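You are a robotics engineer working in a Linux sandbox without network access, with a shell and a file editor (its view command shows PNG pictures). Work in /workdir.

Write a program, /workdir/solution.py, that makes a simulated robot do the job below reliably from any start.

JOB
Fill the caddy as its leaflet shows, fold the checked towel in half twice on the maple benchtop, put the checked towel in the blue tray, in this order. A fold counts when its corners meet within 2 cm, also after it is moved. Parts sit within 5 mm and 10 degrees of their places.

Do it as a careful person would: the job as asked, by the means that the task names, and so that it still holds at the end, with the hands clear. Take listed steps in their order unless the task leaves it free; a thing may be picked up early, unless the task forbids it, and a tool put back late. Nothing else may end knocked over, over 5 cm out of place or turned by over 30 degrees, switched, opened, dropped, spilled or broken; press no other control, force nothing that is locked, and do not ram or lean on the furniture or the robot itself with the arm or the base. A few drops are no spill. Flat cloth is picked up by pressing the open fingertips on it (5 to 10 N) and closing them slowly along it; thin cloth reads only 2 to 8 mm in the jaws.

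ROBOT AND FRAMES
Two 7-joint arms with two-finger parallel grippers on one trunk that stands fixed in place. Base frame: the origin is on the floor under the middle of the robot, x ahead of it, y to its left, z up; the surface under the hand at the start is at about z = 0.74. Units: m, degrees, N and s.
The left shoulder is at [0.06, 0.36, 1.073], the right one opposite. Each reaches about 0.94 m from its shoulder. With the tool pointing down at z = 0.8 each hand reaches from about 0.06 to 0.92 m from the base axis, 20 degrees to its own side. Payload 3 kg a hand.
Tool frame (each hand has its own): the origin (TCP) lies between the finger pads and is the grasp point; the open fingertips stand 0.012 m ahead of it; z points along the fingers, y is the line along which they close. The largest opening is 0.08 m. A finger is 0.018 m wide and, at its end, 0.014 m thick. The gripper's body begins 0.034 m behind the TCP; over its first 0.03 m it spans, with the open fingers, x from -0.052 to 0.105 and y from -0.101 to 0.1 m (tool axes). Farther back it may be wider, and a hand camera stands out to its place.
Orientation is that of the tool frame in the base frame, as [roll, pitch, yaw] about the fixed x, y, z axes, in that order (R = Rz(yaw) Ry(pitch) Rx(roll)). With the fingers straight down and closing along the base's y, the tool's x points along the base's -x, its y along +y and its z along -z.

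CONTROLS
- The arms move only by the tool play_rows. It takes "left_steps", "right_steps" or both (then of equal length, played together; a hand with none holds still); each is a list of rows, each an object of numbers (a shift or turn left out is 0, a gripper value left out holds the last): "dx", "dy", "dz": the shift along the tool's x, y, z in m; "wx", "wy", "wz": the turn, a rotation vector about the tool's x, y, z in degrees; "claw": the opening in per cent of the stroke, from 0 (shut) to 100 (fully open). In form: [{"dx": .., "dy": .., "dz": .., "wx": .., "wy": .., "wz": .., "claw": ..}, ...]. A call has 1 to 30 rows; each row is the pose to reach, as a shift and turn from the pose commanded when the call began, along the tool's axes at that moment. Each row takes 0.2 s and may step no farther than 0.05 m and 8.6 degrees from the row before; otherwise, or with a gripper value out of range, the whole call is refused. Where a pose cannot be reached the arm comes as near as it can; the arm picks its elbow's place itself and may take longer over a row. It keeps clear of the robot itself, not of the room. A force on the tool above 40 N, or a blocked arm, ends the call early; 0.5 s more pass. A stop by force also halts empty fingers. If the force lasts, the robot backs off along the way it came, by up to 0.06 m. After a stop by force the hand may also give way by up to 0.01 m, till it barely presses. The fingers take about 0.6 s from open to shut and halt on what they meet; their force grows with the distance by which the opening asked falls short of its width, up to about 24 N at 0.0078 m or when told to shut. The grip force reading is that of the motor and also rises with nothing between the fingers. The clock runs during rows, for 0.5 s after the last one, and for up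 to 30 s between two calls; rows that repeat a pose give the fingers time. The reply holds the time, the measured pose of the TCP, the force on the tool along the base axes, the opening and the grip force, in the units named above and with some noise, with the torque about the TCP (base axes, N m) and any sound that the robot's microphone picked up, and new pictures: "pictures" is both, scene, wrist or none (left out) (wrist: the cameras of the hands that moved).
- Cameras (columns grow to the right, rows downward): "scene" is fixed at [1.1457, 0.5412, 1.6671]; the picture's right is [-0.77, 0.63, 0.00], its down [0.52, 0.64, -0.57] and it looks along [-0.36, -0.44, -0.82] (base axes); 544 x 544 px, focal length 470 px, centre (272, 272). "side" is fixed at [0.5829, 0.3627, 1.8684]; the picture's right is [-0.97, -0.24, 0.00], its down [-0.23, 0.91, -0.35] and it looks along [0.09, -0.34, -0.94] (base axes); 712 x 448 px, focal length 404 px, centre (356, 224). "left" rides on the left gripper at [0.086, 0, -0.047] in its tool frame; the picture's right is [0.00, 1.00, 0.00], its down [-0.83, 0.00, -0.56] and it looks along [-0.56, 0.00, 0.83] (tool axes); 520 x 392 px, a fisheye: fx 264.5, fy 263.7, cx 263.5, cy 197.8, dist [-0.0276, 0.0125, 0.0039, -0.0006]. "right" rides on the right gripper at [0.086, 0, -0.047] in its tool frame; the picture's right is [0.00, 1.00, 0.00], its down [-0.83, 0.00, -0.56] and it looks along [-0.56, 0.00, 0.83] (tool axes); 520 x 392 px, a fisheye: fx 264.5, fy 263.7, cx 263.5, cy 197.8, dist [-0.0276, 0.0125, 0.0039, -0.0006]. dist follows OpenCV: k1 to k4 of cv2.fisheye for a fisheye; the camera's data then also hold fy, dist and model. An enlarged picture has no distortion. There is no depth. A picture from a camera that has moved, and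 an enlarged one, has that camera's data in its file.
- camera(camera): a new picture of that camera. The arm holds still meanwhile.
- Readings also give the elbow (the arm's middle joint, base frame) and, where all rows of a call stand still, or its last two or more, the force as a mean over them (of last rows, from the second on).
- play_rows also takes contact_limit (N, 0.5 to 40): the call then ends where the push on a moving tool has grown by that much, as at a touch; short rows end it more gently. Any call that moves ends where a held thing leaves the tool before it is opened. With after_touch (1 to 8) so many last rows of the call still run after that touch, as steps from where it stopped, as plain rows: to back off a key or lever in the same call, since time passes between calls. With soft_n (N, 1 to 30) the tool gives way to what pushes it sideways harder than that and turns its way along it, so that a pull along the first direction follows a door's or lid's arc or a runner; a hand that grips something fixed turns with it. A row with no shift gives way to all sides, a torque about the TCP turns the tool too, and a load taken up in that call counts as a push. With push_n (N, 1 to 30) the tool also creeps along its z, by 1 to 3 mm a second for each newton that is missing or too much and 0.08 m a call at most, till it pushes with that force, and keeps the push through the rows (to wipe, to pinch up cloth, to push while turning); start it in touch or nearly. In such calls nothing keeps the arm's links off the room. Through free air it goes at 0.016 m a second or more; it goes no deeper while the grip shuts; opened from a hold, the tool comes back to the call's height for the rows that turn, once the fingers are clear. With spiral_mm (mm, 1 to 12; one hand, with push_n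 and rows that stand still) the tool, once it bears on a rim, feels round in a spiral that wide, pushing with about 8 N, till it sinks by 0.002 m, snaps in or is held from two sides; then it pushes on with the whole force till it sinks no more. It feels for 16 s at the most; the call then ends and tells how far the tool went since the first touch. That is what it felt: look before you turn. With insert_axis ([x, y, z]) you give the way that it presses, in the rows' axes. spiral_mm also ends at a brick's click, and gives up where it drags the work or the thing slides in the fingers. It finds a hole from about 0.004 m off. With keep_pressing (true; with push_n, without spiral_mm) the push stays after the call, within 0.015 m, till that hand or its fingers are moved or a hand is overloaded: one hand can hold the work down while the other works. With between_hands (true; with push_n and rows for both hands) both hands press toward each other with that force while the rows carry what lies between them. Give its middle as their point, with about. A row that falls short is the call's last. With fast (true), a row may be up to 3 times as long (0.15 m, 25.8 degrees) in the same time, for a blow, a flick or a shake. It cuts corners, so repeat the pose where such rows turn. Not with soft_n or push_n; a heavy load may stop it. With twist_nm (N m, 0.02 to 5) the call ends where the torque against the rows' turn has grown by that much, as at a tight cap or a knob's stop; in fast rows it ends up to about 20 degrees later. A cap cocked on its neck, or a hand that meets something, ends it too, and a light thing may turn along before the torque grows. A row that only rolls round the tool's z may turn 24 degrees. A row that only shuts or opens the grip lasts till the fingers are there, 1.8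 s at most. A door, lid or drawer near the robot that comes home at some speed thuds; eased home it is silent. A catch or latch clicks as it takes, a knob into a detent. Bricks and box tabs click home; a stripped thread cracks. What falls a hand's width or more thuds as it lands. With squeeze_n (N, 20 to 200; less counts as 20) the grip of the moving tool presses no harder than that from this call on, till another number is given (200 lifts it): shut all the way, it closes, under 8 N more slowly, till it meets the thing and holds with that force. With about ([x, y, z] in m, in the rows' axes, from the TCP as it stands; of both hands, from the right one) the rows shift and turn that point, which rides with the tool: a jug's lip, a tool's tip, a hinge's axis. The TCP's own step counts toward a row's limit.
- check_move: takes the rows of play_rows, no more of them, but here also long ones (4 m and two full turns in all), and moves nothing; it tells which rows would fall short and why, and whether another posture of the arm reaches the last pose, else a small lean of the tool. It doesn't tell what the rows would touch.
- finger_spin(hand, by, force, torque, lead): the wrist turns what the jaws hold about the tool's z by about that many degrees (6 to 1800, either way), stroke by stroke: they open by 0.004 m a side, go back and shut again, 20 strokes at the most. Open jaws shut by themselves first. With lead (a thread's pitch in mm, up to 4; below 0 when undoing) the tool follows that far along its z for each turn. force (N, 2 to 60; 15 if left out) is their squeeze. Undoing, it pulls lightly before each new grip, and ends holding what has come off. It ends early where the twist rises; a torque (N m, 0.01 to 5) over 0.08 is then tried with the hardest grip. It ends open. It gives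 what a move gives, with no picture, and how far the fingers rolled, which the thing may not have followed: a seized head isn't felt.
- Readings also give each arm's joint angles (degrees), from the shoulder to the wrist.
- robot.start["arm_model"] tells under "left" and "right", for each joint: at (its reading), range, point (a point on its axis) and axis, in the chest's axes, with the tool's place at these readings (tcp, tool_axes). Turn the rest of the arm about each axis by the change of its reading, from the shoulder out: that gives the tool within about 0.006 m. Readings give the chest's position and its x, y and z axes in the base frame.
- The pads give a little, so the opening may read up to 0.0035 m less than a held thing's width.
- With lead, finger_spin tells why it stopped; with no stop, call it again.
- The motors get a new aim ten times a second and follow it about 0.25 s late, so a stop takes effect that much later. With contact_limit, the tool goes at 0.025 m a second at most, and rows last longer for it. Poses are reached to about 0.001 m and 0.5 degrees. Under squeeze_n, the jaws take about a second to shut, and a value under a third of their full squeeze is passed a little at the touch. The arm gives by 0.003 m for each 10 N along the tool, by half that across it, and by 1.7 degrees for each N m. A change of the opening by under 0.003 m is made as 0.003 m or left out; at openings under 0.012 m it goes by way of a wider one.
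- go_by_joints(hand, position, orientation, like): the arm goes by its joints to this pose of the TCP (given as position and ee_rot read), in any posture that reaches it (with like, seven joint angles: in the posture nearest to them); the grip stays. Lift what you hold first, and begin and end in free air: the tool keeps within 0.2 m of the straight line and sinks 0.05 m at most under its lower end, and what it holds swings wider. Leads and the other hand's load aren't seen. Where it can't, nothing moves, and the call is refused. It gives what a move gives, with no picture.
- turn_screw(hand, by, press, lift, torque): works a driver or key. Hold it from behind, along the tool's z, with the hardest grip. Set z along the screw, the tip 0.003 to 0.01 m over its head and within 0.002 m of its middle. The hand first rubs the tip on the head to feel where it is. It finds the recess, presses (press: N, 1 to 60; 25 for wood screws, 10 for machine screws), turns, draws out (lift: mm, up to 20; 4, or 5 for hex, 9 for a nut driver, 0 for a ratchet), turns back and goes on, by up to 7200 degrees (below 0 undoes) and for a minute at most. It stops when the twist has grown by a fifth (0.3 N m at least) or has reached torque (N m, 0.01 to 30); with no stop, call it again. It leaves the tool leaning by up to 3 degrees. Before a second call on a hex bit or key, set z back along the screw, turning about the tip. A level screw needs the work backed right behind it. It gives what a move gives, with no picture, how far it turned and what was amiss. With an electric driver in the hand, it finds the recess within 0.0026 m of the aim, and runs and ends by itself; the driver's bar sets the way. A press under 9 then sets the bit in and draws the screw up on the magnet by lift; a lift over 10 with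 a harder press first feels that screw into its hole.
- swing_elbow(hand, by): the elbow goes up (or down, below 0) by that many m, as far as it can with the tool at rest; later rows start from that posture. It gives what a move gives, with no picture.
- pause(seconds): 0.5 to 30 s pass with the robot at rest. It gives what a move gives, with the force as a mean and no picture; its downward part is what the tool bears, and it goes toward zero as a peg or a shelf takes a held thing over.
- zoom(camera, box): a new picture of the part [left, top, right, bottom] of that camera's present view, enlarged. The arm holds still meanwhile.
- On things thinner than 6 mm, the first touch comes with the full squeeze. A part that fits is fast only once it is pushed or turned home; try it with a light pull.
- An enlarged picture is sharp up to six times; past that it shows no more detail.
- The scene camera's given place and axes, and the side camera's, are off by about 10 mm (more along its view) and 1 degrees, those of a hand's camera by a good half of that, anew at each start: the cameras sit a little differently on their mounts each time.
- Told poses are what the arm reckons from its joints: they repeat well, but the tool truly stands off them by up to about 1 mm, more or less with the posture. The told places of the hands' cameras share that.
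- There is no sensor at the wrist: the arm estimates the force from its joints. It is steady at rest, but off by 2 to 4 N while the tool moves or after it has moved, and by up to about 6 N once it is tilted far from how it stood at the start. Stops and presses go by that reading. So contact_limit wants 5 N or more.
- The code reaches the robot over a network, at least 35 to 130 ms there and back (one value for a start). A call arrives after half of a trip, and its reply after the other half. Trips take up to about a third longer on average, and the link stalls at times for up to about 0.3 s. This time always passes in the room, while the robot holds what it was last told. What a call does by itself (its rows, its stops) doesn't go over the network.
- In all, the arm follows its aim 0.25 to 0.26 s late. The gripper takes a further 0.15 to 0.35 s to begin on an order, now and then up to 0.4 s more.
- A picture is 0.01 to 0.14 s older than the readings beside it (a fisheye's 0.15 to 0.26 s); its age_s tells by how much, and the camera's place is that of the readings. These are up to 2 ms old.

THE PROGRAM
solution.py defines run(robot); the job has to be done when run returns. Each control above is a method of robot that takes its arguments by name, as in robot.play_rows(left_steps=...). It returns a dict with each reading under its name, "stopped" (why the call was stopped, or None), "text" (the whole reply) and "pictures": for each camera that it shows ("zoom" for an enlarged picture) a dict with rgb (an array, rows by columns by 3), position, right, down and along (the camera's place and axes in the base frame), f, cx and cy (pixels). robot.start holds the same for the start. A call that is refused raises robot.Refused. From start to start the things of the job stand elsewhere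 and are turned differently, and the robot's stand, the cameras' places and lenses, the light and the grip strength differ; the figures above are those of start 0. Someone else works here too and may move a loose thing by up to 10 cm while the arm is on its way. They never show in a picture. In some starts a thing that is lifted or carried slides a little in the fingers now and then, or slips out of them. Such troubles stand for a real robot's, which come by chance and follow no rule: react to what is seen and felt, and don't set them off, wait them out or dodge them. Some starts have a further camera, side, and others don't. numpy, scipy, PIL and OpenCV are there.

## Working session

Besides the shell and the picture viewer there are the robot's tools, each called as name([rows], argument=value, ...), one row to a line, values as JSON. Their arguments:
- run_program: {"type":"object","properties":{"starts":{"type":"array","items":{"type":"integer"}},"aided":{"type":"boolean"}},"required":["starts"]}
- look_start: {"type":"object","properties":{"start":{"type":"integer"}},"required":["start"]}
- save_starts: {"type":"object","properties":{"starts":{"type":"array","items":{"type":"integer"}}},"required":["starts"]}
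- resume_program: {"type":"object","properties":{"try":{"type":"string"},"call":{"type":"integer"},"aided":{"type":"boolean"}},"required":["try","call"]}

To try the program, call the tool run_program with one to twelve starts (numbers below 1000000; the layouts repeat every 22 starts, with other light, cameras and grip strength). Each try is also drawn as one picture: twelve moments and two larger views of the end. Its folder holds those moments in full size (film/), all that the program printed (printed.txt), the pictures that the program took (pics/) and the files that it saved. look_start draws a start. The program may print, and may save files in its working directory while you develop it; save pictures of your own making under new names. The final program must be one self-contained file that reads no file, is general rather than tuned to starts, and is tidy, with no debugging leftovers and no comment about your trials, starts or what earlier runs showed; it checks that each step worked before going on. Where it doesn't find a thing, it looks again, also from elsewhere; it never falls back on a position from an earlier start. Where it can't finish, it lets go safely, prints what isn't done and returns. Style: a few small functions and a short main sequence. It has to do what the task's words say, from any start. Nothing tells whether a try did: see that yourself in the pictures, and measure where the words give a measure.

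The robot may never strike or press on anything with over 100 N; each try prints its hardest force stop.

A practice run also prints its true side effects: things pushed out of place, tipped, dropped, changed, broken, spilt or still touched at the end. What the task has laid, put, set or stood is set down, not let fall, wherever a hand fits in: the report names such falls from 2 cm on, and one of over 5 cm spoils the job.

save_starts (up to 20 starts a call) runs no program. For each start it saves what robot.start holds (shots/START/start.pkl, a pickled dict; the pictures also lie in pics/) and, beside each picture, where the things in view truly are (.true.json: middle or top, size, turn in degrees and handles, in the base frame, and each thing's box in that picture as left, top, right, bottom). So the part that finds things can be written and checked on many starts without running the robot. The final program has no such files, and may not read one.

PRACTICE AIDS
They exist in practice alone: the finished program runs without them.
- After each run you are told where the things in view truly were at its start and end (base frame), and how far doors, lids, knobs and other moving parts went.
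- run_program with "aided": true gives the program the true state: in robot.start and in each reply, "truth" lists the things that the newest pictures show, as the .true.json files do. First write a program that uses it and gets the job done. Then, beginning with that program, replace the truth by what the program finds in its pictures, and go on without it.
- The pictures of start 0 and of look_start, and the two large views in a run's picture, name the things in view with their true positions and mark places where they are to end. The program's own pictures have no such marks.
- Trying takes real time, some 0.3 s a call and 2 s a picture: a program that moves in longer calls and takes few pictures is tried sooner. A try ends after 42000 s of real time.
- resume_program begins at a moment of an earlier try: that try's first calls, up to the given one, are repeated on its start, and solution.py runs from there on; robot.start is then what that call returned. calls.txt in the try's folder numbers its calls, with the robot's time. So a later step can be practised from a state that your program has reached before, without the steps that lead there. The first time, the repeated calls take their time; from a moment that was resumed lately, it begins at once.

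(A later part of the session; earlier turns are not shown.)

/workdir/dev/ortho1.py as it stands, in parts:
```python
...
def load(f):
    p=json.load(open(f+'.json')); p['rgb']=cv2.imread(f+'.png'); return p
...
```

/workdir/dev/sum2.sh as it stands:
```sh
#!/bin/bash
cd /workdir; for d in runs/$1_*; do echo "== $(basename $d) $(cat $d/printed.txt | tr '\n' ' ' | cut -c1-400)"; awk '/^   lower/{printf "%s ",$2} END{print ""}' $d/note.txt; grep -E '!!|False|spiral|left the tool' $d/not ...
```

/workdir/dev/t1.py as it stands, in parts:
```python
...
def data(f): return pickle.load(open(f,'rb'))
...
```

```bash
cd /workdir; dev/sum2.sh 071; for s in 114 151 3; do echo "=== $s"; grep -n -A200 'find_tray call' runs/071_start$s/note.txt | cut -c1-220 | head -70; done
```

```text
== 071_start114 Stopped: the left hand fell short. Not done: fold the towel twice, put the towel in the tray. real 382 sim 269.0 
0.1 4.9 0.1 5.1 0.1 4.8 0.0 5.0 0.0 9.7 -0.2 5.9 
   !! pinch the left hand fell short
   !! spread the left hand fell short
tail looks: 0
== 071_start131 Looking again: the mustard pot is not where it should be. real 915 sim 459.2 
0.3 5.6 0.3 5.7 -0.8 4.4 -0.4 5.0 0.1 5.9 -0.5 7.4 
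   !! confirm the mustard pot is not where it should be
tail looks: 4
fold_forward 58 call 179 365.5  [23, 15, 313, 306, 318, 300] top 0.758 [[506, -119, 741], [525, -106, 742], [507, 199, 741], [514, 194, 741]]
fold_sideways 64 call 205 424.9  [26, 15, 19, 23, 4, 18] top 0.766 [[502, 199, 741], [523, 185, 746], [505, 197, 741], [513, 192, 741]]
lay_in_tray 69 call 221 456.4  [24, 7, 9, 24, 3, 18] top 0.767 [[724, 415, 748], [746, 405, 750], [723, 412, 747], [729, 408, 745]]
== 071_start138 real 954 sim 427.2 
-0.4 5.3 -0.7 4.5 0.3 5.3 -0.2 5.1 -0.1 5.4 0.9 6.6 
tail looks: 4
fold_forward 52 call 165 329.0  [8, 11, 313, 316, 322, 307] top 0.757 [[506, -108, 741], [511, -102, 741], [509, 214, 741], [509, 205, 741]]
fold_sideways 58 call 191 387.8  [9, 10, 12, 7, 6, 10] top 0.764 [[503, 212, 741], [508, 206, 741], [509, 212, 741], [508, 204, 741]]
lay_in_tray 63 call 207 424.2  [9, 9, 14, 2, 10, 10] top 0.769 [[749, 456, 749], [757, 452, 748], [757, 451, 746], [754, 443, 745]]
== 071_start139 real 952 sim 438.4 
0.2 5.2 0.3 5.5 -0.2 4.7 0.2 5.5 0.2 9.6 0.0 6.5 
tail looks: 4
fold_forward 52 call 166 347.5  [7, 11, 312, 314, 318, 308] top 0.758 [[507, -130, 741], [513, -126, 741], [504, 188, 741], [510, 182, 741]]
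fold_sideways 58 call 192 405.4  [7, 10, 12, 7, 4, 8] top 0.765 [[499, 185, 741], [505, 183, 741], [502, 188, 741], [508, 182, 741]]
lay_in_tray 63 call 208 436.0  [7, 7, 7, 7, 2, 3] top 0.765 [[630, 441, 749], [637, 441, 748], [630, 442, 747], [636, 440, 745]]
== 071_start147 real 930 sim 450.9 
0.2 5.1 -0.5 4.9 -0.4 4.9 -0.3 5.5 0.8 8.6 0.1 6.6 
tail looks: 4
fold_forward 52 call 166 355.4  [6, 10, 315, 315, 320, 310] top 0.757 [[506, -110, 741], [510, -105, 741], [504, 210, 741], [510, 205, 741]]
fold_sideways 58 call 192 416.3  [6, 12, 19, 6, 8, 13] top 0.767 [[502, 215, 741], [507, 211, 741], [503, 209, 741], [509, 203, 741]]
lay_in_tray 63 call 208 448.0  [5, 6, 10, 9, 8, 8] top 0.765 [[750, 440, 749], [754, 438, 748], [746, 434, 746], [751, 431, 745]]
== 071_start149 real 928 sim 434.2 
-0.2 4.8 0.1 4.8 0.0 4.8 -0.5 4.6 -0.4 4.9 -0.2 6.2 
tail looks: 4
fold_forward 52 call 167 337.9  [8, 10, 313, 314, 319, 308] top 0.758 [[505, -111, 741], [511, -106, 741], [505, 208, 741], [509, 202, 741]]
fold_sideways 58 call 193 396.1  [8, 10, 15, 4, 6, 10] top 0.766 [[498, 206, 741], [505, 204, 741], [504, 206, 741], [508, 200, 741]]
lay_in_tray 63 call 209 431.1  [6, 6, 10, 5, 4, 8] top 0.766 [[787, 557, 749], [792, 553, 748], [787, 554, 747], [786, 548, 745]]
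== 071_start151 Stopped: the towel was not seen. Not done: fold the towel twice, put the towel in the tray. real 670 sim 337.6 
0.4 5.7 0.0 4.4 0.4 4.4 0.6 5.6 -0.5 5.0 -0.1 6.4 
   !! front_corner the towel was not seen
   !! spread the towel was not seen
tail looks: 5
== 071_start3 Looking again: stopped in row 3 (right hand): the held thing left the tool; the commanded pose is now the measured one. Looking again: stopped in row 6 (right hand): the held thing left the tool; the commanded pose is now the measured one. Looking again: stopped in row 16 (right hand): the held thing left the tool; the commanded pose is now the measured one. Looking again: stopped in row 5 (right 
0.3 5.8 -0.2 4.8 -0.1 0.5 12.5 -0.7 1.2 0.0 -0.3 21.1 17.8 0.9 6.1 0.7 6.9 0.1 7.0 
47 111.6 ['carry', 'move_part'] stopped in row 3 (right hand): the held thing left the tool; the commanded pose is now the measured one 
87 197.1 ['carry', 'move_part'] stopped in row 6 (right hand): the held thing left the tool; the commanded pose is now the measured one 
107 238.6 ['carry', 'move_part'] stopped in row 16 (right hand): the held thing left the tool; the commanded pose is now the measured one 
126 275.4 ['carry', 'move_part'] stopped in row 5 (right hand): the held thing left the tool; the commanded pose is now the measured one 
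   !! pinch the left hand fell short
   !! fold_sideways the left hand fell short
tail looks: 4
fold_forward 87 call 275 584.0  [9, 11, 313, 316, 321, 308] top 0.757 [[507, -134, 741], [514, -129, 741], [511, 187, 741], [511, 179, 741]]
=== 114
101:   find_tray call 114 [  0.746   0.35    0.    175.225   0.      0.   ] 0.93 [0.00069, -0.00918, -0.00101, -0.00296, -0.00644, 0.01515]
102-116 look 36 right ['free_lane', 'run']
103-   free_lane [0.529 0.044]
104-118 look 37 right ['pinch_corner', 'spread']
105-   outermost [588. 208.] [[588, 210, 744], [809, 107, 763], [916, -110, 741], [900, 207, 741]]
106-   outermost [900. 189.] [[588, 210, 744], [809, 107, 763], [916, -110, 741], [900, 207, 741]]
107-120 look 38 right ['pinch_corner', 'spread']
108-   outermost [589. 209.] [[588, 210, 744], [809, 107, 763], [916, -110, 741], [900, 207, 741]]
109-   outermost [900. 189.] [[588, 210, 744], [809, 107, 763], [916, -110, 741], [900, 207, 741]]
110-122 244.0 ['pinch', 'pinch_corner'] stopped in row 5 (right hand): the force on the tool changed by as much as was asked; the commanded pose now l 
111-123 248.6 ['pinch', 'pinch_corner']  
112-   pinch True [ 0.599  0.156  0.753 -3.68   0.     0.   ] 0.0106 0.7567
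113-   draw 251.6 0.0801 0.0106
114-127 look 39 left ['pinch_corner', 'spread']
115-   outermost [888. 226.] [[578, 169, 741], [808, 113, 752], [916, -110, 741], [888, 228, 741]]
116-129 look 40 left ['pinch_corner', 'spread']
117-   outermost [889. 228.] [[578, 169, 741], [808, 113, 752], [916, -110, 741], [888, 228, 741]]
118-   !! pinch the left hand fell short
119-   !! spread the left hand fell short
=== 151
101:   find_tray call 115 [  0.732   0.391   0.    152.56    0.      0.   ] 0.98 [-0.00181, -0.0043, -0.00121, -0.0096, -0.00862, 0.00245]
102-117 look 36 right ['free_lane', 'run']
103-   free_lane [0.529 0.049]
104-119 look 37 right ['pinch_corner', 'spread']
105-   outermost [590. 209.] [[588, 210, 744], [809, 107, 763], [916, -110, 741], [900, 207, 741]]
106-   outermost [902. 190.] [[588, 210, 744], [809, 107, 763], [916, -110, 741], [900, 207, 741]]
107-121 look 38 right ['pinch_corner', 'spread']
108-   outermost [591. 210.] [[588, 210, 744], [809, 107, 763], [916, -110, 741], [900, 207, 741]]
109-   outermost [902. 190.] [[588, 210, 744], [809, 107, 763], [916, -110, 741], [900, 207, 741]]
110-123 244.6 ['pinch', 'pinch_corner'] stopped in row 5 (right hand): the force on the tool changed by as much as was asked; the commanded pose now l 
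111-124 250.2 ['pinch', 'pinch_corner']  
112-   pinch True [ 0.601  0.157  0.753 -3.68   0.     0.   ] 0.0122 0.7557
113-   draw 253.2 0.0799 0.0119
114-128 look 39 left ['pinch_corner', 'spread']
115-   outermost [881. 236.] [[575, 168, 741], [806, 117, 749], [916, -110, 741], [880, 238, 741]]
116-130 look 40 left ['pinch_corner', 'spread']
117-   outermost [880. 237.] [[575, 168, 741], [806, 117, 749], [916, -110, 741], [880, 238, 741]]
118-132 264.9 ['pinch', 'pinch_corner'] stopped in row 5 (left hand): the force on the tool changed by as much as was asked; the commanded pose now li 
119-133 274.1 ['pinch', 'pinch_corner']  
120-   pinch True [   0.877    0.183    0.753 -169.399  -20.       0.   ] 0.0023 0.7566
121-   draw 281.8 0.0023 0.0119
122-   draw 286.1 0.0023 0.0119
123-   draw 291.9 0.0023 0.004
124-138 look 41 left ['lay_tail', 'spread']
125-   front_corner [510.2 221.1] [[630, -115, 863], [497, -90, 741], [511, 222, 741], [634, 192, 839]]
126-139 look 42 right ['lay_tail', 'spread']
127-   front_corner [495.3 -91.8] [[630, -115, 863], [497, -90, 741], [511, 222, 741], [636, 192, 839]]
128-   draw 297.5 0.0023 0.004
129-141 look 43 left ['lay_tail', 'spread']
130-   front_corner [513.2 207.3] [[645, -114, 861], [523, -106, 741], [511, 209, 741], [607, 193, 842]]
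131-142 look 44 right ['lay_tail', 'spread']
132-   front_corner [ 522.1 -103.2] [[645, -114, 861], [523, -106, 741], [511, 209, 741], [607, 193, 842]]
133-   draw 303.1 0.0023 0.004
134-   draw 308.9 0.0023 0.004
135-145 look 45 left ['lay_tail', 'spread']
136-   front_corner [507.7 195.4] [[624, -114, 862], [501, -116, 741], [466, 194, 741], [593, 193, 842]]
137-146 look 46 right ['lay_tail', 'spread']
138-   front_corner [ 498.1 -119.4] [[624, -114, 862], [501, -116, 741], [466, 194, 741], [593, 193, 842]]
139-   draw 314.5 0.0023 0.004
140-148 look 47 left ['lay_tail', 'spread']
141-   front_corner [491.3 186. ] [[635, -114, 862], [517, -129, 741], [450, 175, 741], [589, 192, 841]]
142-149 look 48 right ['lay_tail', 'spread']
143-   front_corner [ 551.3 -120.7] [[635, -114, 862], [517, -129, 741], [450, 175, 741], [589, 192, 841]]
144-   draw 320.1 0.0023 0.004
145-   draw 325.7 0.0023 0.004
146-152 look 49 left ['lay_tail', 'spread']
147-   !! front_corner the towel was not seen
148-   !! spread the towel was not seen
=== 3
225:   find_tray call 223 [0.818 0.375 0.    1.931 0.    0.   ] 0.96 [0.00802, 0.00426, -0.00599, -0.00752, -0.00514, 0.0177]
226-225 look 71 right ['free_lane', 'run']
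227-   free_lane [0.529 0.034]
228-227 look 72 right ['pinch_corner', 'spread']
229-   outermost [589. 207.] [[588, 210, 744], [809, 107, 763], [916, -110, 741], [900, 207, 741]]
230-   outermost [826. 202.] [[588, 210, 744], [809, 107, 763], [916, -110, 741], [900, 207, 741]]
231-229 look 73 right ['pinch_corner', 'spread']
232-   outermost [590. 208.] [[588, 210, 744], [809, 107, 763], [916, -110, 741], [900, 207, 741]]
233-   outermost [826. 202.] [[588, 210, 744], [809, 107, 763], [916, -110, 741], [900, 207, 741]]
234-231 485.7 ['pinch', 'pinch_corner'] stopped in row 5 (right hand): the force on the tool changed by as much as was asked; the commanded pose now l 
235-232 489.7 ['pinch', 'pinch_corner']  
236-   pinch True [ 0.602  0.156  0.753 -1.456  0.     0.   ] 0.0065 0.7553
237-   draw 492.6 0.0799 0.0065
238-236 look 74 left ['pinch_corner', 'spread']
239-   outermost [862. 249.] [[578, 174, 741], [798, 124, 749], [916, -111, 741], [861, 252, 741]]
240-238 look 75 left ['pinch_corner', 'spread']
241-   outermost [863. 251.] [[578, 174, 741], [798, 124, 749], [916, -111, 741], [861, 252, 741]]
242-240 504.2 ['pinch', 'pinch_corner'] stopped in row 5 (left hand): the force on the tool changed by as much as was asked; the commanded pose now li 
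243-241 514.0 ['pinch', 'pinch_corner']  
244-   pinch True [   0.863    0.197    0.753 -165.724  -14.       0.   ] 0.0022 0.7573
245-   draw 521.8 0.0019 0.0062
246-   draw 525.9 0.0019 0.0062
247-   draw 531.7 0.0019 0.0032
248-246 look 76 left ['lay_tail', 'spread']
249-   front_corner [507.6 195.6] [[610, -130, 864], [498, -120, 741], [507, 194, 741], [616, 177, 841]]
250-247 look 77 right ['lay_tail', 'spread']
251-   front_corner [ 498.1 -123.5] [[610, -130, 864], [498, -120, 741], [507, 194, 741], [617, 177, 841]]
252-   draw 537.2 0.0019 0.0032
253-249 look 78 left ['lay_tail', 'spread']
254-   front_corner [512.4 188.3] [[621, -131, 864], [515, -128, 741], [512, 188, 741], [612, 175, 841]]
255-250 look 79 right ['lay_tail', 'spread']
256-   front_corner [ 515.3 -128.9] [[621, -131, 864], [515, -128, 741], [512, 188, 741], [613, 175, 841]]
257-   draw 540.3 0.0019 0.0032
258-   spread 80 call 255 545.2 pairs [231, 246, 314, 316, 400, 390] top 0.762 [[747, -136, 744], [515, -128, 741], [512, 188, 741], [758, 178, 743]]
259-257 look 81 left ['see_corner', 'fold_forward']
260-   front_corner [512.4 187.1] [[747, -136, 744], [515, -128, 741], [512, 188, 741], [758, 178, 743]]
261-259 look 82 right ['see_corner', 'fold_forward']
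262-   front_corner [ 513.8 -130. ] [[747, -136, 744], [515, -128, 741], [512, 188, 741], [758, 178, 743]]
263-   draw 559.2 0.0019 0.0019
264-   draw 563.6 0.0019 0.0019
265-   draw 569.3 0.0019 0.0019
266-266 look 83 left ['lay_tail', 'fold_forward']
267-   front_corner [504.6 195.3] [[489, -121, 741], [691, -128, 898], [691, 188, 901], [503, 190, 741]]
268-267 look 84 right ['lay_tail', 'fold_forward']
269-   front_corner [ 489.7 -123. ] [[489, -121, 741], [691, -128, 898], [691, 188, 901], [503, 190, 741]]
270-   draw 574.8 0.0019 0.0019
271-269 look 85 left ['lay_tail', 'fold_forward']
272-   front_corner [513.5 183.9] [[507, -134, 741], [712, -128, 897], [686, 187, 902], [511, 180, 741]]
273-270 look 86 right ['lay_tail', 'fold_forward']
274-   front_corner [ 509.4 -137.9] [[507, -134, 741], [712, -128, 897], [686, 187, 902], [511, 180, 741]]
275-   draw 578.1 0.0019 0.0019
276-   draw 580.9 0.0019 0.0019
277-   fold_forward 87 call 275 584.0 pairs [9, 11, 313, 316, 321, 308] top 0.757 [[507, -134, 741], [514, -129, 741], [511, 187, 741], [511, 179, 741]]
278-277 look 88 left ['see_corner', 'fold_sideways']
279-   front_corner [511.6 185.2] [[507, -134, 741], [514, -129, 741], [511, 187, 741], [511, 179, 741]]
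280-279 look 89 right ['see_corner', 'fold_sideways']
281-   front_corner [ 514.2 -137. ] [[507, -134, 741], [514, -129, 741], [511, 187, 741], [511, 179, 741]]
282-284 look 90 left ['pinch_corner', 'fold_sideways']
283-   outermost [ 699. -128.] [[507, -134, 743], [514, -129, 744], [511, 187, 741], [511, 179, 741]]
284-286 look 91 left ['pinch_corner', 'fold_sideways']
285-   outermost [ 700. -127.] [[507, -134, 743], [514, -129, 744], [511, 187, 741], [511, 179, 741]]
286-   !! pinch the left hand fell short
287-   !! fold_sideways the left hand fell short
```

```bash
cd /workdir; grep -n -A200 'find_tray call' runs/071_start131/note.txt | cut -c1-220 | head -70; sed -n '126,140p' runs/071_start114/calls.txt | cut -c1-260; sed -n '280,295p' runs/071_start3/calls.txt | cut -c1-260; cat dev/tails.py; python dev/tails.py 071
```

```text
118:   find_tray call 127 [0.833 0.351 0.    8.669 0.    0.   ] 0.95 [0.00129, 0.0028, -0.01297, -0.00037, 0.00498, 0.0138]
119-129 look 42 right ['free_lane', 'run']
120-   free_lane [0.53  0.038]
121-131 look 43 right ['pinch_corner', 'spread']
122-   outermost [589. 207.] [[588, 210, 744], [809, 107, 763], [916, -110, 741], [900, 207, 741]]
123-   outermost [837. 204.] [[588, 210, 744], [809, 107, 763], [916, -110, 741], [900, 207, 741]]
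124-133 look 44 right ['pinch_corner', 'spread']
125-   outermost [589. 210.] [[588, 210, 744], [809, 107, 763], [916, -110, 741], [900, 207, 741]]
126-   outermost [837. 204.] [[588, 210, 744], [809, 107, 763], [916, -110, 741], [900, 207, 741]]
127-135 271.1 ['pinch', 'pinch_corner'] stopped in row 6 (right hand): the force on the tool changed by as much as was asked; the commanded pose now l 
128-136 276.1 ['pinch', 'pinch_corner']  
129-   pinch True [ 0.601  0.158  0.753 -1.386  0.     0.   ] 0.0115 0.7567
130-   draw 279.1 0.0801 0.0115
131-140 look 45 left ['pinch_corner', 'spread']
132-   outermost [884. 233.] [[578, 169, 741], [807, 115, 749], [916, -110, 741], [884, 235, 741]]
133-142 look 46 left ['pinch_corner', 'spread']
134-   outermost [885. 235.] [[578, 168, 741], [807, 115, 749], [916, -110, 741], [884, 235, 741]]
135-145 295.3 ['pinch', 'pinch_corner']  
136-   pinch True [   0.881    0.182    0.753 -169.937  -22.       0.   ] 0.0024 0.7585
137-   draw 302.5 0.0024 0.0119
138-   draw 306.7 0.0024 0.0119
139-   draw 312.5 0.0024 0.0119
140-150 look 47 left ['lay_tail', 'spread']
141-   front_corner [512.6 215.5] [[622, -126, 859], [502, -94, 741], [512, 215, 741], [619, 167, 843]]
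142-151 look 48 right ['lay_tail', 'spread']
143-   front_corner [ 496.1 -102. ] [[621, -126, 859], [502, -94, 741], [512, 215, 741], [618, 167, 844]]
144-   draw 318.0 0.0024 0.0119
145-153 look 49 left ['lay_tail', 'spread']
146-   front_corner [515.5 204.2] [[640, -127, 859], [515, -106, 741], [514, 204, 741], [603, 167, 845]]
147-154 look 50 right ['lay_tail', 'spread']
148-   front_corner [ 514.1 -112.7] [[640, -127, 859], [515, -106, 741], [514, 204, 741], [603, 167, 845]]
149-   draw 321.2 0.0024 0.0119
150-   spread 51 call 159 326.3 pairs [254, 228, 307, 310, 426, 353] top 0.763 [[775, -133, 742], [515, -106, 741], [514, 204, 741], [740, 172, 742]]
151-161 look 52 left ['see_corner', 'fold_forward']
152-   front_corner [514.9 203.1] [[775, -133, 742], [515, -106, 741], [514, 204, 741], [740, 172, 742]]
153-163 look 53 right ['see_corner', 'fold_forward']
154-   front_corner [ 514.5 -112.2] [[775, -133, 742], [515, -106, 741], [514, 204, 741], [740, 172, 742]]
155-   draw 340.4 0.0018 0.0018
156-   draw 344.8 0.0018 0.0018
157-   draw 350.6 0.0018 0.0018
158-170 look 54 left ['lay_tail', 'fold_forward']
159-   front_corner [505.7 206.3] [[490, -109, 741], [692, -103, 887], [693, 203, 901], [507, 203, 741]]
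160-171 look 55 right ['lay_tail', 'fold_forward']
161-   front_corner [ 491.8 -111.2] [[490, -109, 741], [692, -103, 887], [693, 203, 901], [507, 203, 741]]
162-   draw 356.2 0.0018 0.0018
163-173 look 56 left ['lay_tail', 'fold_forward']
164-   front_corner [514.5 196.7] [[506, -119, 741], [710, -103, 887], [688, 202, 901], [514, 194, 741]]
165-174 look 57 right ['lay_tail', 'fold_forward']
166-   front_corner [ 510.1 -123.3] [[506, -119, 741], [711, -103, 887], [688, 202, 901], [514, 194, 741]]
167-   draw 359.5 0.0018 0.0018
168-   draw 362.3 0.0018 0.0018
169-   fold_forward 58 call 179 365.5 pairs [23, 15, 313, 306, 318, 300] top 0.758 [[506, -119, 741], [525, -106, 742], [507, 199, 741], [514, 194, 741]]
170-181 look 59 left ['see_corner', 'fold_sideways']
171-   front_corner [507.  197.7] [[506, -119, 741], [525, -106, 742], [507, 199, 741], [514, 194, 741]]
172-183 look 60 right ['see_corner', 'fold_sideways']
173-   front_corner [ 514.7 -120.7] [[506, -119, 741], [525, -106, 742], [507, 199, 741], [514, 194, 741]]
174-188 look 61 left ['pinch_corner', 'fold_sideways']
175-   outermost [ 699. -112.] [[506, -119, 743], [527, -105, 743], [507, 199, 741], [514, 194, 741]]
176-190 look 62 left ['pinch_corner', 'fold_sideways']
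177-   outermost [ 700. -113.] [[506, -119, 743], [527, -105, 743], [507, 199, 741], [514, 194, 741]]
178-192 385.8 ['pinch', 'pinch_corner'] stopped in row 6 (left hand): the force on the tool changed by as much as was asked; the commanded pose now li 
179-193 389.6 ['pinch', 'pinch_corner']  
180-   pinch True [   0.688   -0.111    0.756 -180.       0.       5.   ] 0.0018 0.7598
181-   draw 401.4 0.0018 0.0024
182-204 look 63 left ['see_corner', 'fold_sideways']
183-   front_corner [501.7 202.2] [[502, 199, 741], [523, 185, 746], [505, 197, 741], [513, 192, 741]]
184-   fold_sideways 64 call 205 424.9 pairs [26, 15, 19, 23, 4, 18] top 0.766 [[502, 199, 741], [523, 185, 746], [505, 197, 741], [513, 192, 741]]
185-   draw 439.0 0.0046 0.0126
186-   take_stack 65 call 212 439.0 pairs [27, 7, 15, 20, 8, 13] top 1.04 [[662, 112, 1040], [666, 109, 1013], [662, 112, 1032], [663, 112, 1025]]
187-   draw 442.5 0.0046 0.0126
126 258.0 s play_rows
127 258.1 s camera
128 260.2 s play_rows
129 260.3 s camera
130 261.7 s play_rows
131 262.7 s play_rows
132 263.5 s go_by_joints
133 264.8 s play_rows
134 266.0 s play_rows
135 266.8 s play_rows
136 267.6 s go_by_joints
137 269.0 s play_rows
280 591.1 s play_rows
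281 592.7 s play_rows
282 594.3 s play_rows
283 600.0 s play_rows
284 600.1 s camera
285 602.0 s play_rows
286 602.1 s camera
287 603.5 s play_rows
288 604.4 s go_by_joints
289 605.3 s play_rows
290 606.6 s play_rows
291 608.2 s play_rows
292 609.7 s play_rows
import sys,re,glob,ast
for f in sorted(sum([glob.glob(f'/workdir/runs/{r}*/note.txt') for r in sys.argv[1:]],[])):
    L=open(f).read().split('\n'); out=[]; 
    for i,l in enumerate(L):
        m=re.search(r"look \d+ (\w+) \['(lay_tail|see_corner)', '(\w+)'\]",l)
        if m and 'front_corner [' in L[i+1]:
            a,b=L[i+1].split('] [[',1); est=[float(x) for x in a.split('[')[1].split()]; c=ast.literal_eval('[['+b)
            st=m[3]
            k={('spread','left'):2,('spread','right'):1}.get((st,m[1]))
            if st=='fold_forward': k={'left':3,'right':0}[m[1]] if m[2]=='lay_tail' else {'left':2,'right':1}[m[1]]
            if k is None: continue
            tag=('S' if st=='spread' else 'F' if m[2]=='lay_tail' else 'see')
            out.append((f"\n   {tag:3} " if m[1]=='left' else '')+f"{c[k][0]},{c[k][1]} ({est[0]-c[k][0]:+.0f},{est[1]-c[k][1]:+.0f})   ")
    print(f.split('/')[3],''.join(out))
071_start114 
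071_start131 
   S   512,215 (+1,+0)   502,-94 (-6,-8)   
   S   514,204 (+2,+0)   515,-106 (-1,-7)   
   see 514,204 (+1,-1)   515,-106 (-0,-6)   
   F   507,203 (-1,+3)   490,-109 (+2,-2)   
   F   514,194 (+0,+3)   506,-119 (+4,-4)   
071_start138 
   S   514,225 (-0,+1)   496,-87 (-1,-3)   
   S   515,215 (+0,-0)   515,-100 (-1,-0)   
   see 515,215 (-1,-1)   515,-100 (-2,-1)   
   F   494,204 (-2,+1)   491,-109 (+1,-1)   
   F   509,205 (+0,+4)   506,-108 (+2,-2)   
071_start139 
   S   509,203 (-1,-3)   498,-112 (-1,-1)   
   S   510,196 (+0,-3)   509,-119 (-2,-1)   
   see 511,197 (+0,-2)   509,-119 (-3,-1)   
   F   501,191 (-1,+0)   492,-121 (+0,-0)   
   F   510,182 (+1,-1)   511,-131 (+2,-1)   
071_start147 
   S   512,224 (+0,-2)   496,-90 (-0,-1)   
   S   513,215 (+1,-2)   512,-100 (+0,-0)   
   see 513,215 (+0,-3)   512,-100 (-1,-0)   
   F   492,191 (-4,-3)   499,-123 (+1,-2)   
   F   510,204 (+1,-1)   506,-110 (+2,-1)   
071_start149 
   S   511,221 (-2,+0)   496,-91 (+0,-5)   
   S   513,215 (-1,-1)   509,-99 (-2,-4)   
   see 513,215 (-0,-2)   509,-99 (-2,-2)   
   F   502,209 (+0,+4)   494,-104 (+1,-2)   
   F   509,202 (+0,+2)   509,-112 (+2,-3)   
071_start151 
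   S   511,222 (-1,-1)   497,-90 (-2,-2)   
   S   511,209 (+2,-2)   523,-106 (-1,+3)   
   S   466,194 (+42,+1)   501,-116 (-3,-3)   
   S   450,175 (+41,+11)   517,-129 (+34,+8)   
071_start3 
   S   507,194 (+1,+2)   498,-120 (+0,-4)   
   S   512,188 (+0,+0)   515,-128 (+0,-1)   
   see 512,188 (+0,-1)   515,-128 (-1,-2)   
   F   503,190 (+2,+5)   489,-121 (+1,-2)   
   F   511,180 (+2,+4)   507,-134 (+2,-4)   
```

```bash
cd /workdir; cat dev/dm.py; python - <<'E'
import pickle,cv2,numpy as np
def grab(r,idx):
    D=pickle.load(open(f'runs/{r}/data.pkl','rb')); out=[]
    for i in idx:
        im=np.ascontiguousarray(D[i]['view']['rgb'][...,::-1]); cv2.putText(im,f'{r[4:]} {i} {D[i]["cam"]}',(4,16),0,0.6,(0,255,255),2); out.append(im)
    return out
ims=grab('071_start131',[49,50,51,53,56,57,58,60])
cv2.imwrite('view/m.png',np.vstack([np.hstack(ims[i:i+4]) for i in (0,4)]))
ims=grab('071_start151',[40,41,42,43,44,45,46,49])
cv2.imwrite('view/m2.png',np.vstack([np.hstack(ims[i:i+4]) for i in (0,4)]))
E
```

```text
import sys,pickle,cv2,numpy as np
# dm.py run tags cols size
D=pickle.load(open(f'runs/{sys.argv[1]}/data.pkl','rb')); tags=sys.argv[2].split(','); cols,size=int(sys.argv[3]),int(sys.argv[4])
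ims=[]
for i,d in enumerate(D):
    if d['tag'] in tags or str(i) in tags:
        im=cv2.resize(np.ascontiguousarray(d['view']['rgb'][...,::-1]),(size,size*392//520),interpolation=cv2.INTER_AREA); cv2.putText(im,f"{i} {d['tag']} {d.get('k') or d['cam']}",(4,14),0,0.5,(0,255,255),1); ims.append(im)
while len(ims)%cols: ims.append(ims[0]*0)
cv2.imwrite('view/m.png',np.vstack([np.hstack(ims[i:i+cols]) for i in range(0,len(ims),cols)]))
```

View /workdir/view/m.png

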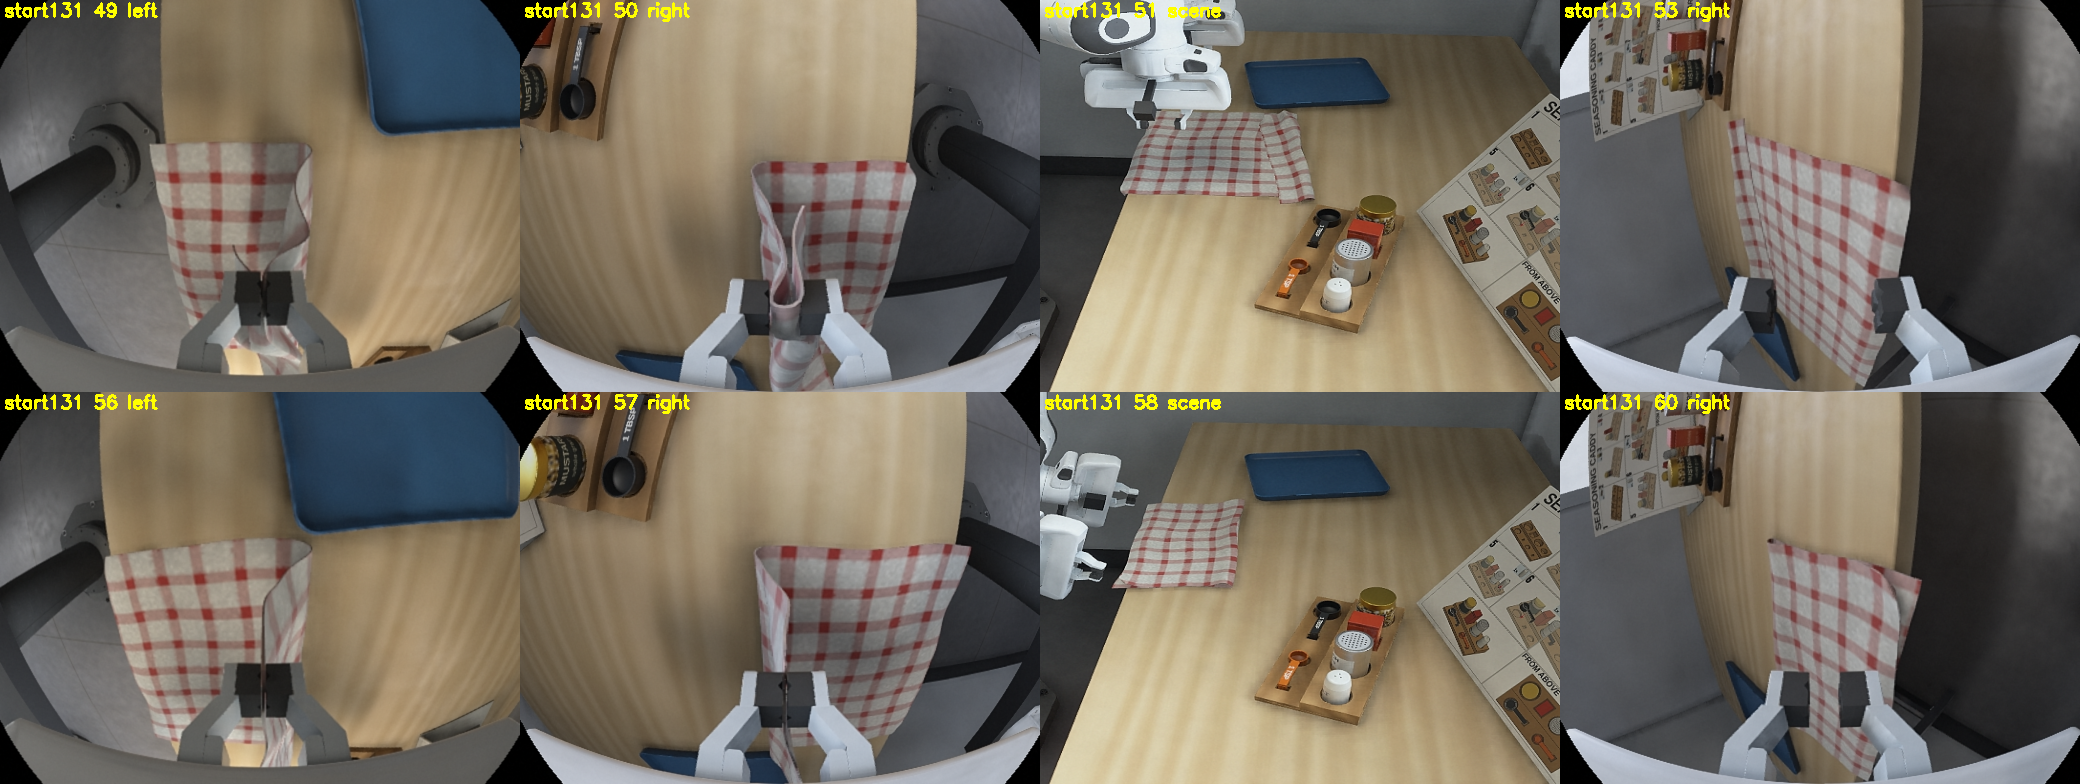

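View /workdir/view/m2.png

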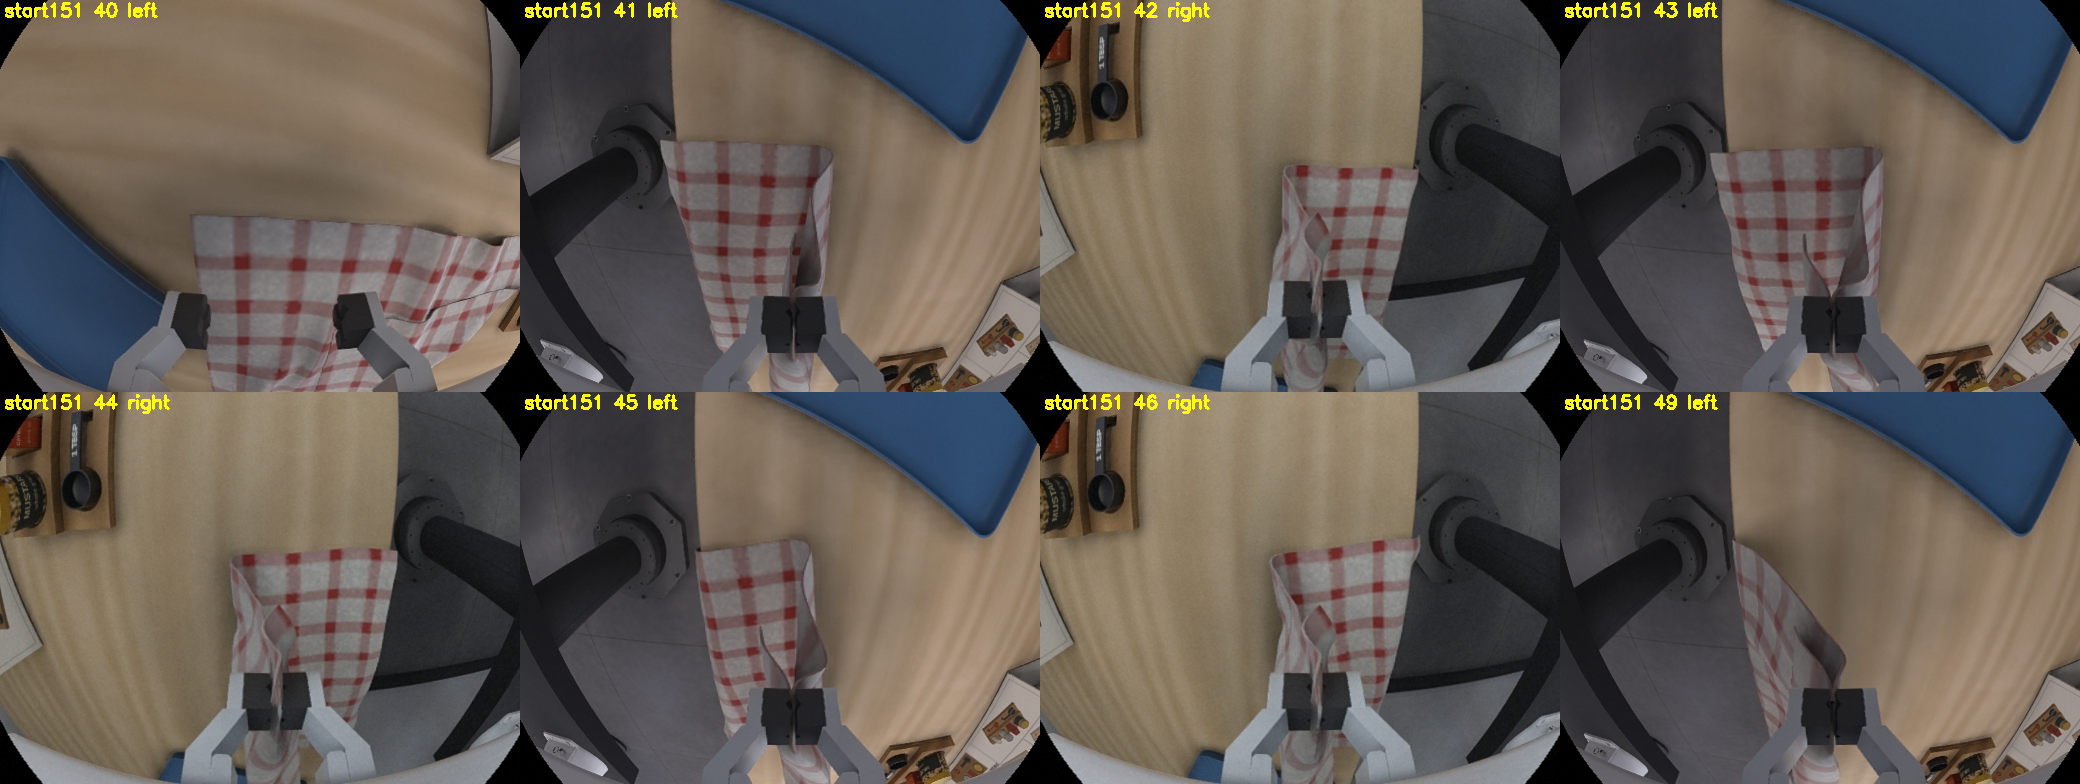

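```bash
cd /workdir; python - <<'E'
import pickle,cv2,numpy as np,glob
rows=[]
for r in ['071_start131','071_start149','071_start3','071_start147','071_start138','071_start139']:
    D=pickle.load(open(f'runs/{r}/data.pkl','rb')); out=[]
    idx=[i for i,d in enumerate(D) if d['cam']=='right' and d['tag']=='lay_tail' and 'spread' in d['who']][:1]+[i for i,d in enumerate(D) if d['cam']=='right' and d['tag']=='see_corner']
    for i,box in zip(idx,[(330,130),(290,140),(310,130)]):
        d=D[i]; im=np.ascontiguousarray(d['view']['rgb'][box[1]:box[1]+100,box[0]:box[0]+100,::-1]); im=cv2.resize(im,(300,300),interpolation=cv2.INTER_CUBIC)
        cv2.putText(im,f'{r[4:]} {i}',(4,16),0,0.6,(0,255,255),2); out.append(im)
        print(r,i,np.round(np.array(d['truth']['checked towel']['own_corners'])*1000).astype(int).tolist())
    rows.append(np.vstack(out))
cv2.imwrite('view/m.png',np.hstack(rows))
E
```

```text
071_start131 48 [[621, -126, 859], [523, -94, 714], [513, 215, 736], [618, 167, 844]]
071_start131 53 [[775, -133, 742], [523, -106, 728], [514, 204, 739], [740, 172, 742]]
071_start131 60 [[506, -119, 739], [525, -106, 742], [507, 199, 739], [518, 194, 730]]
071_start149 42 [[624, -118, 858], [515, -91, 711], [512, 221, 736], [612, 185, 842]]
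071_start149 47 [[767, -120, 741], [513, -99, 729], [513, 215, 738], [748, 193, 742]]
071_start149 54 [[506, -111, 734], [511, -106, 738], [505, 208, 738], [511, 202, 732]]
071_start3 77 [[610, -130, 864], [518, -120, 711], [509, 194, 731], [617, 177, 841]]
071_start3 82 [[747, -136, 744], [516, -128, 735], [512, 188, 737], [758, 178, 743]]
071_start3 89 [[507, -134, 737], [514, -129, 740], [511, 187, 741], [513, 179, 733]]
071_start147 42 [[623, -117, 860], [510, -90, 713], [513, 224, 736], [607, 185, 847]]
071_start147 47 [[775, -123, 741], [513, -100, 736], [513, 215, 738], [735, 184, 742]]
071_start147 54 [[507, -110, 736], [510, -105, 738], [505, 210, 734], [513, 205, 730]]
071_start138 42 [[626, -116, 860], [514, -87, 711], [514, 225, 737], [623, 190, 840]]
071_start138 47 [[774, -117, 741], [516, -100, 735], [515, 215, 739], [746, 196, 742]]
071_start138 54 [[507, -108, 736], [511, -102, 739], [510, 214, 736], [512, 205, 730]]
071_start139 42 [[623, -134, 859], [512, -112, 714], [511, 203, 733], [631, 179, 838]]
071_start139 47 [[765, -135, 742], [512, -119, 731], [511, 197, 737], [757, 182, 743]]
071_start139 54 [[508, -130, 736], [512, -126, 739], [504, 188, 736], [512, 182, 732]]
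```

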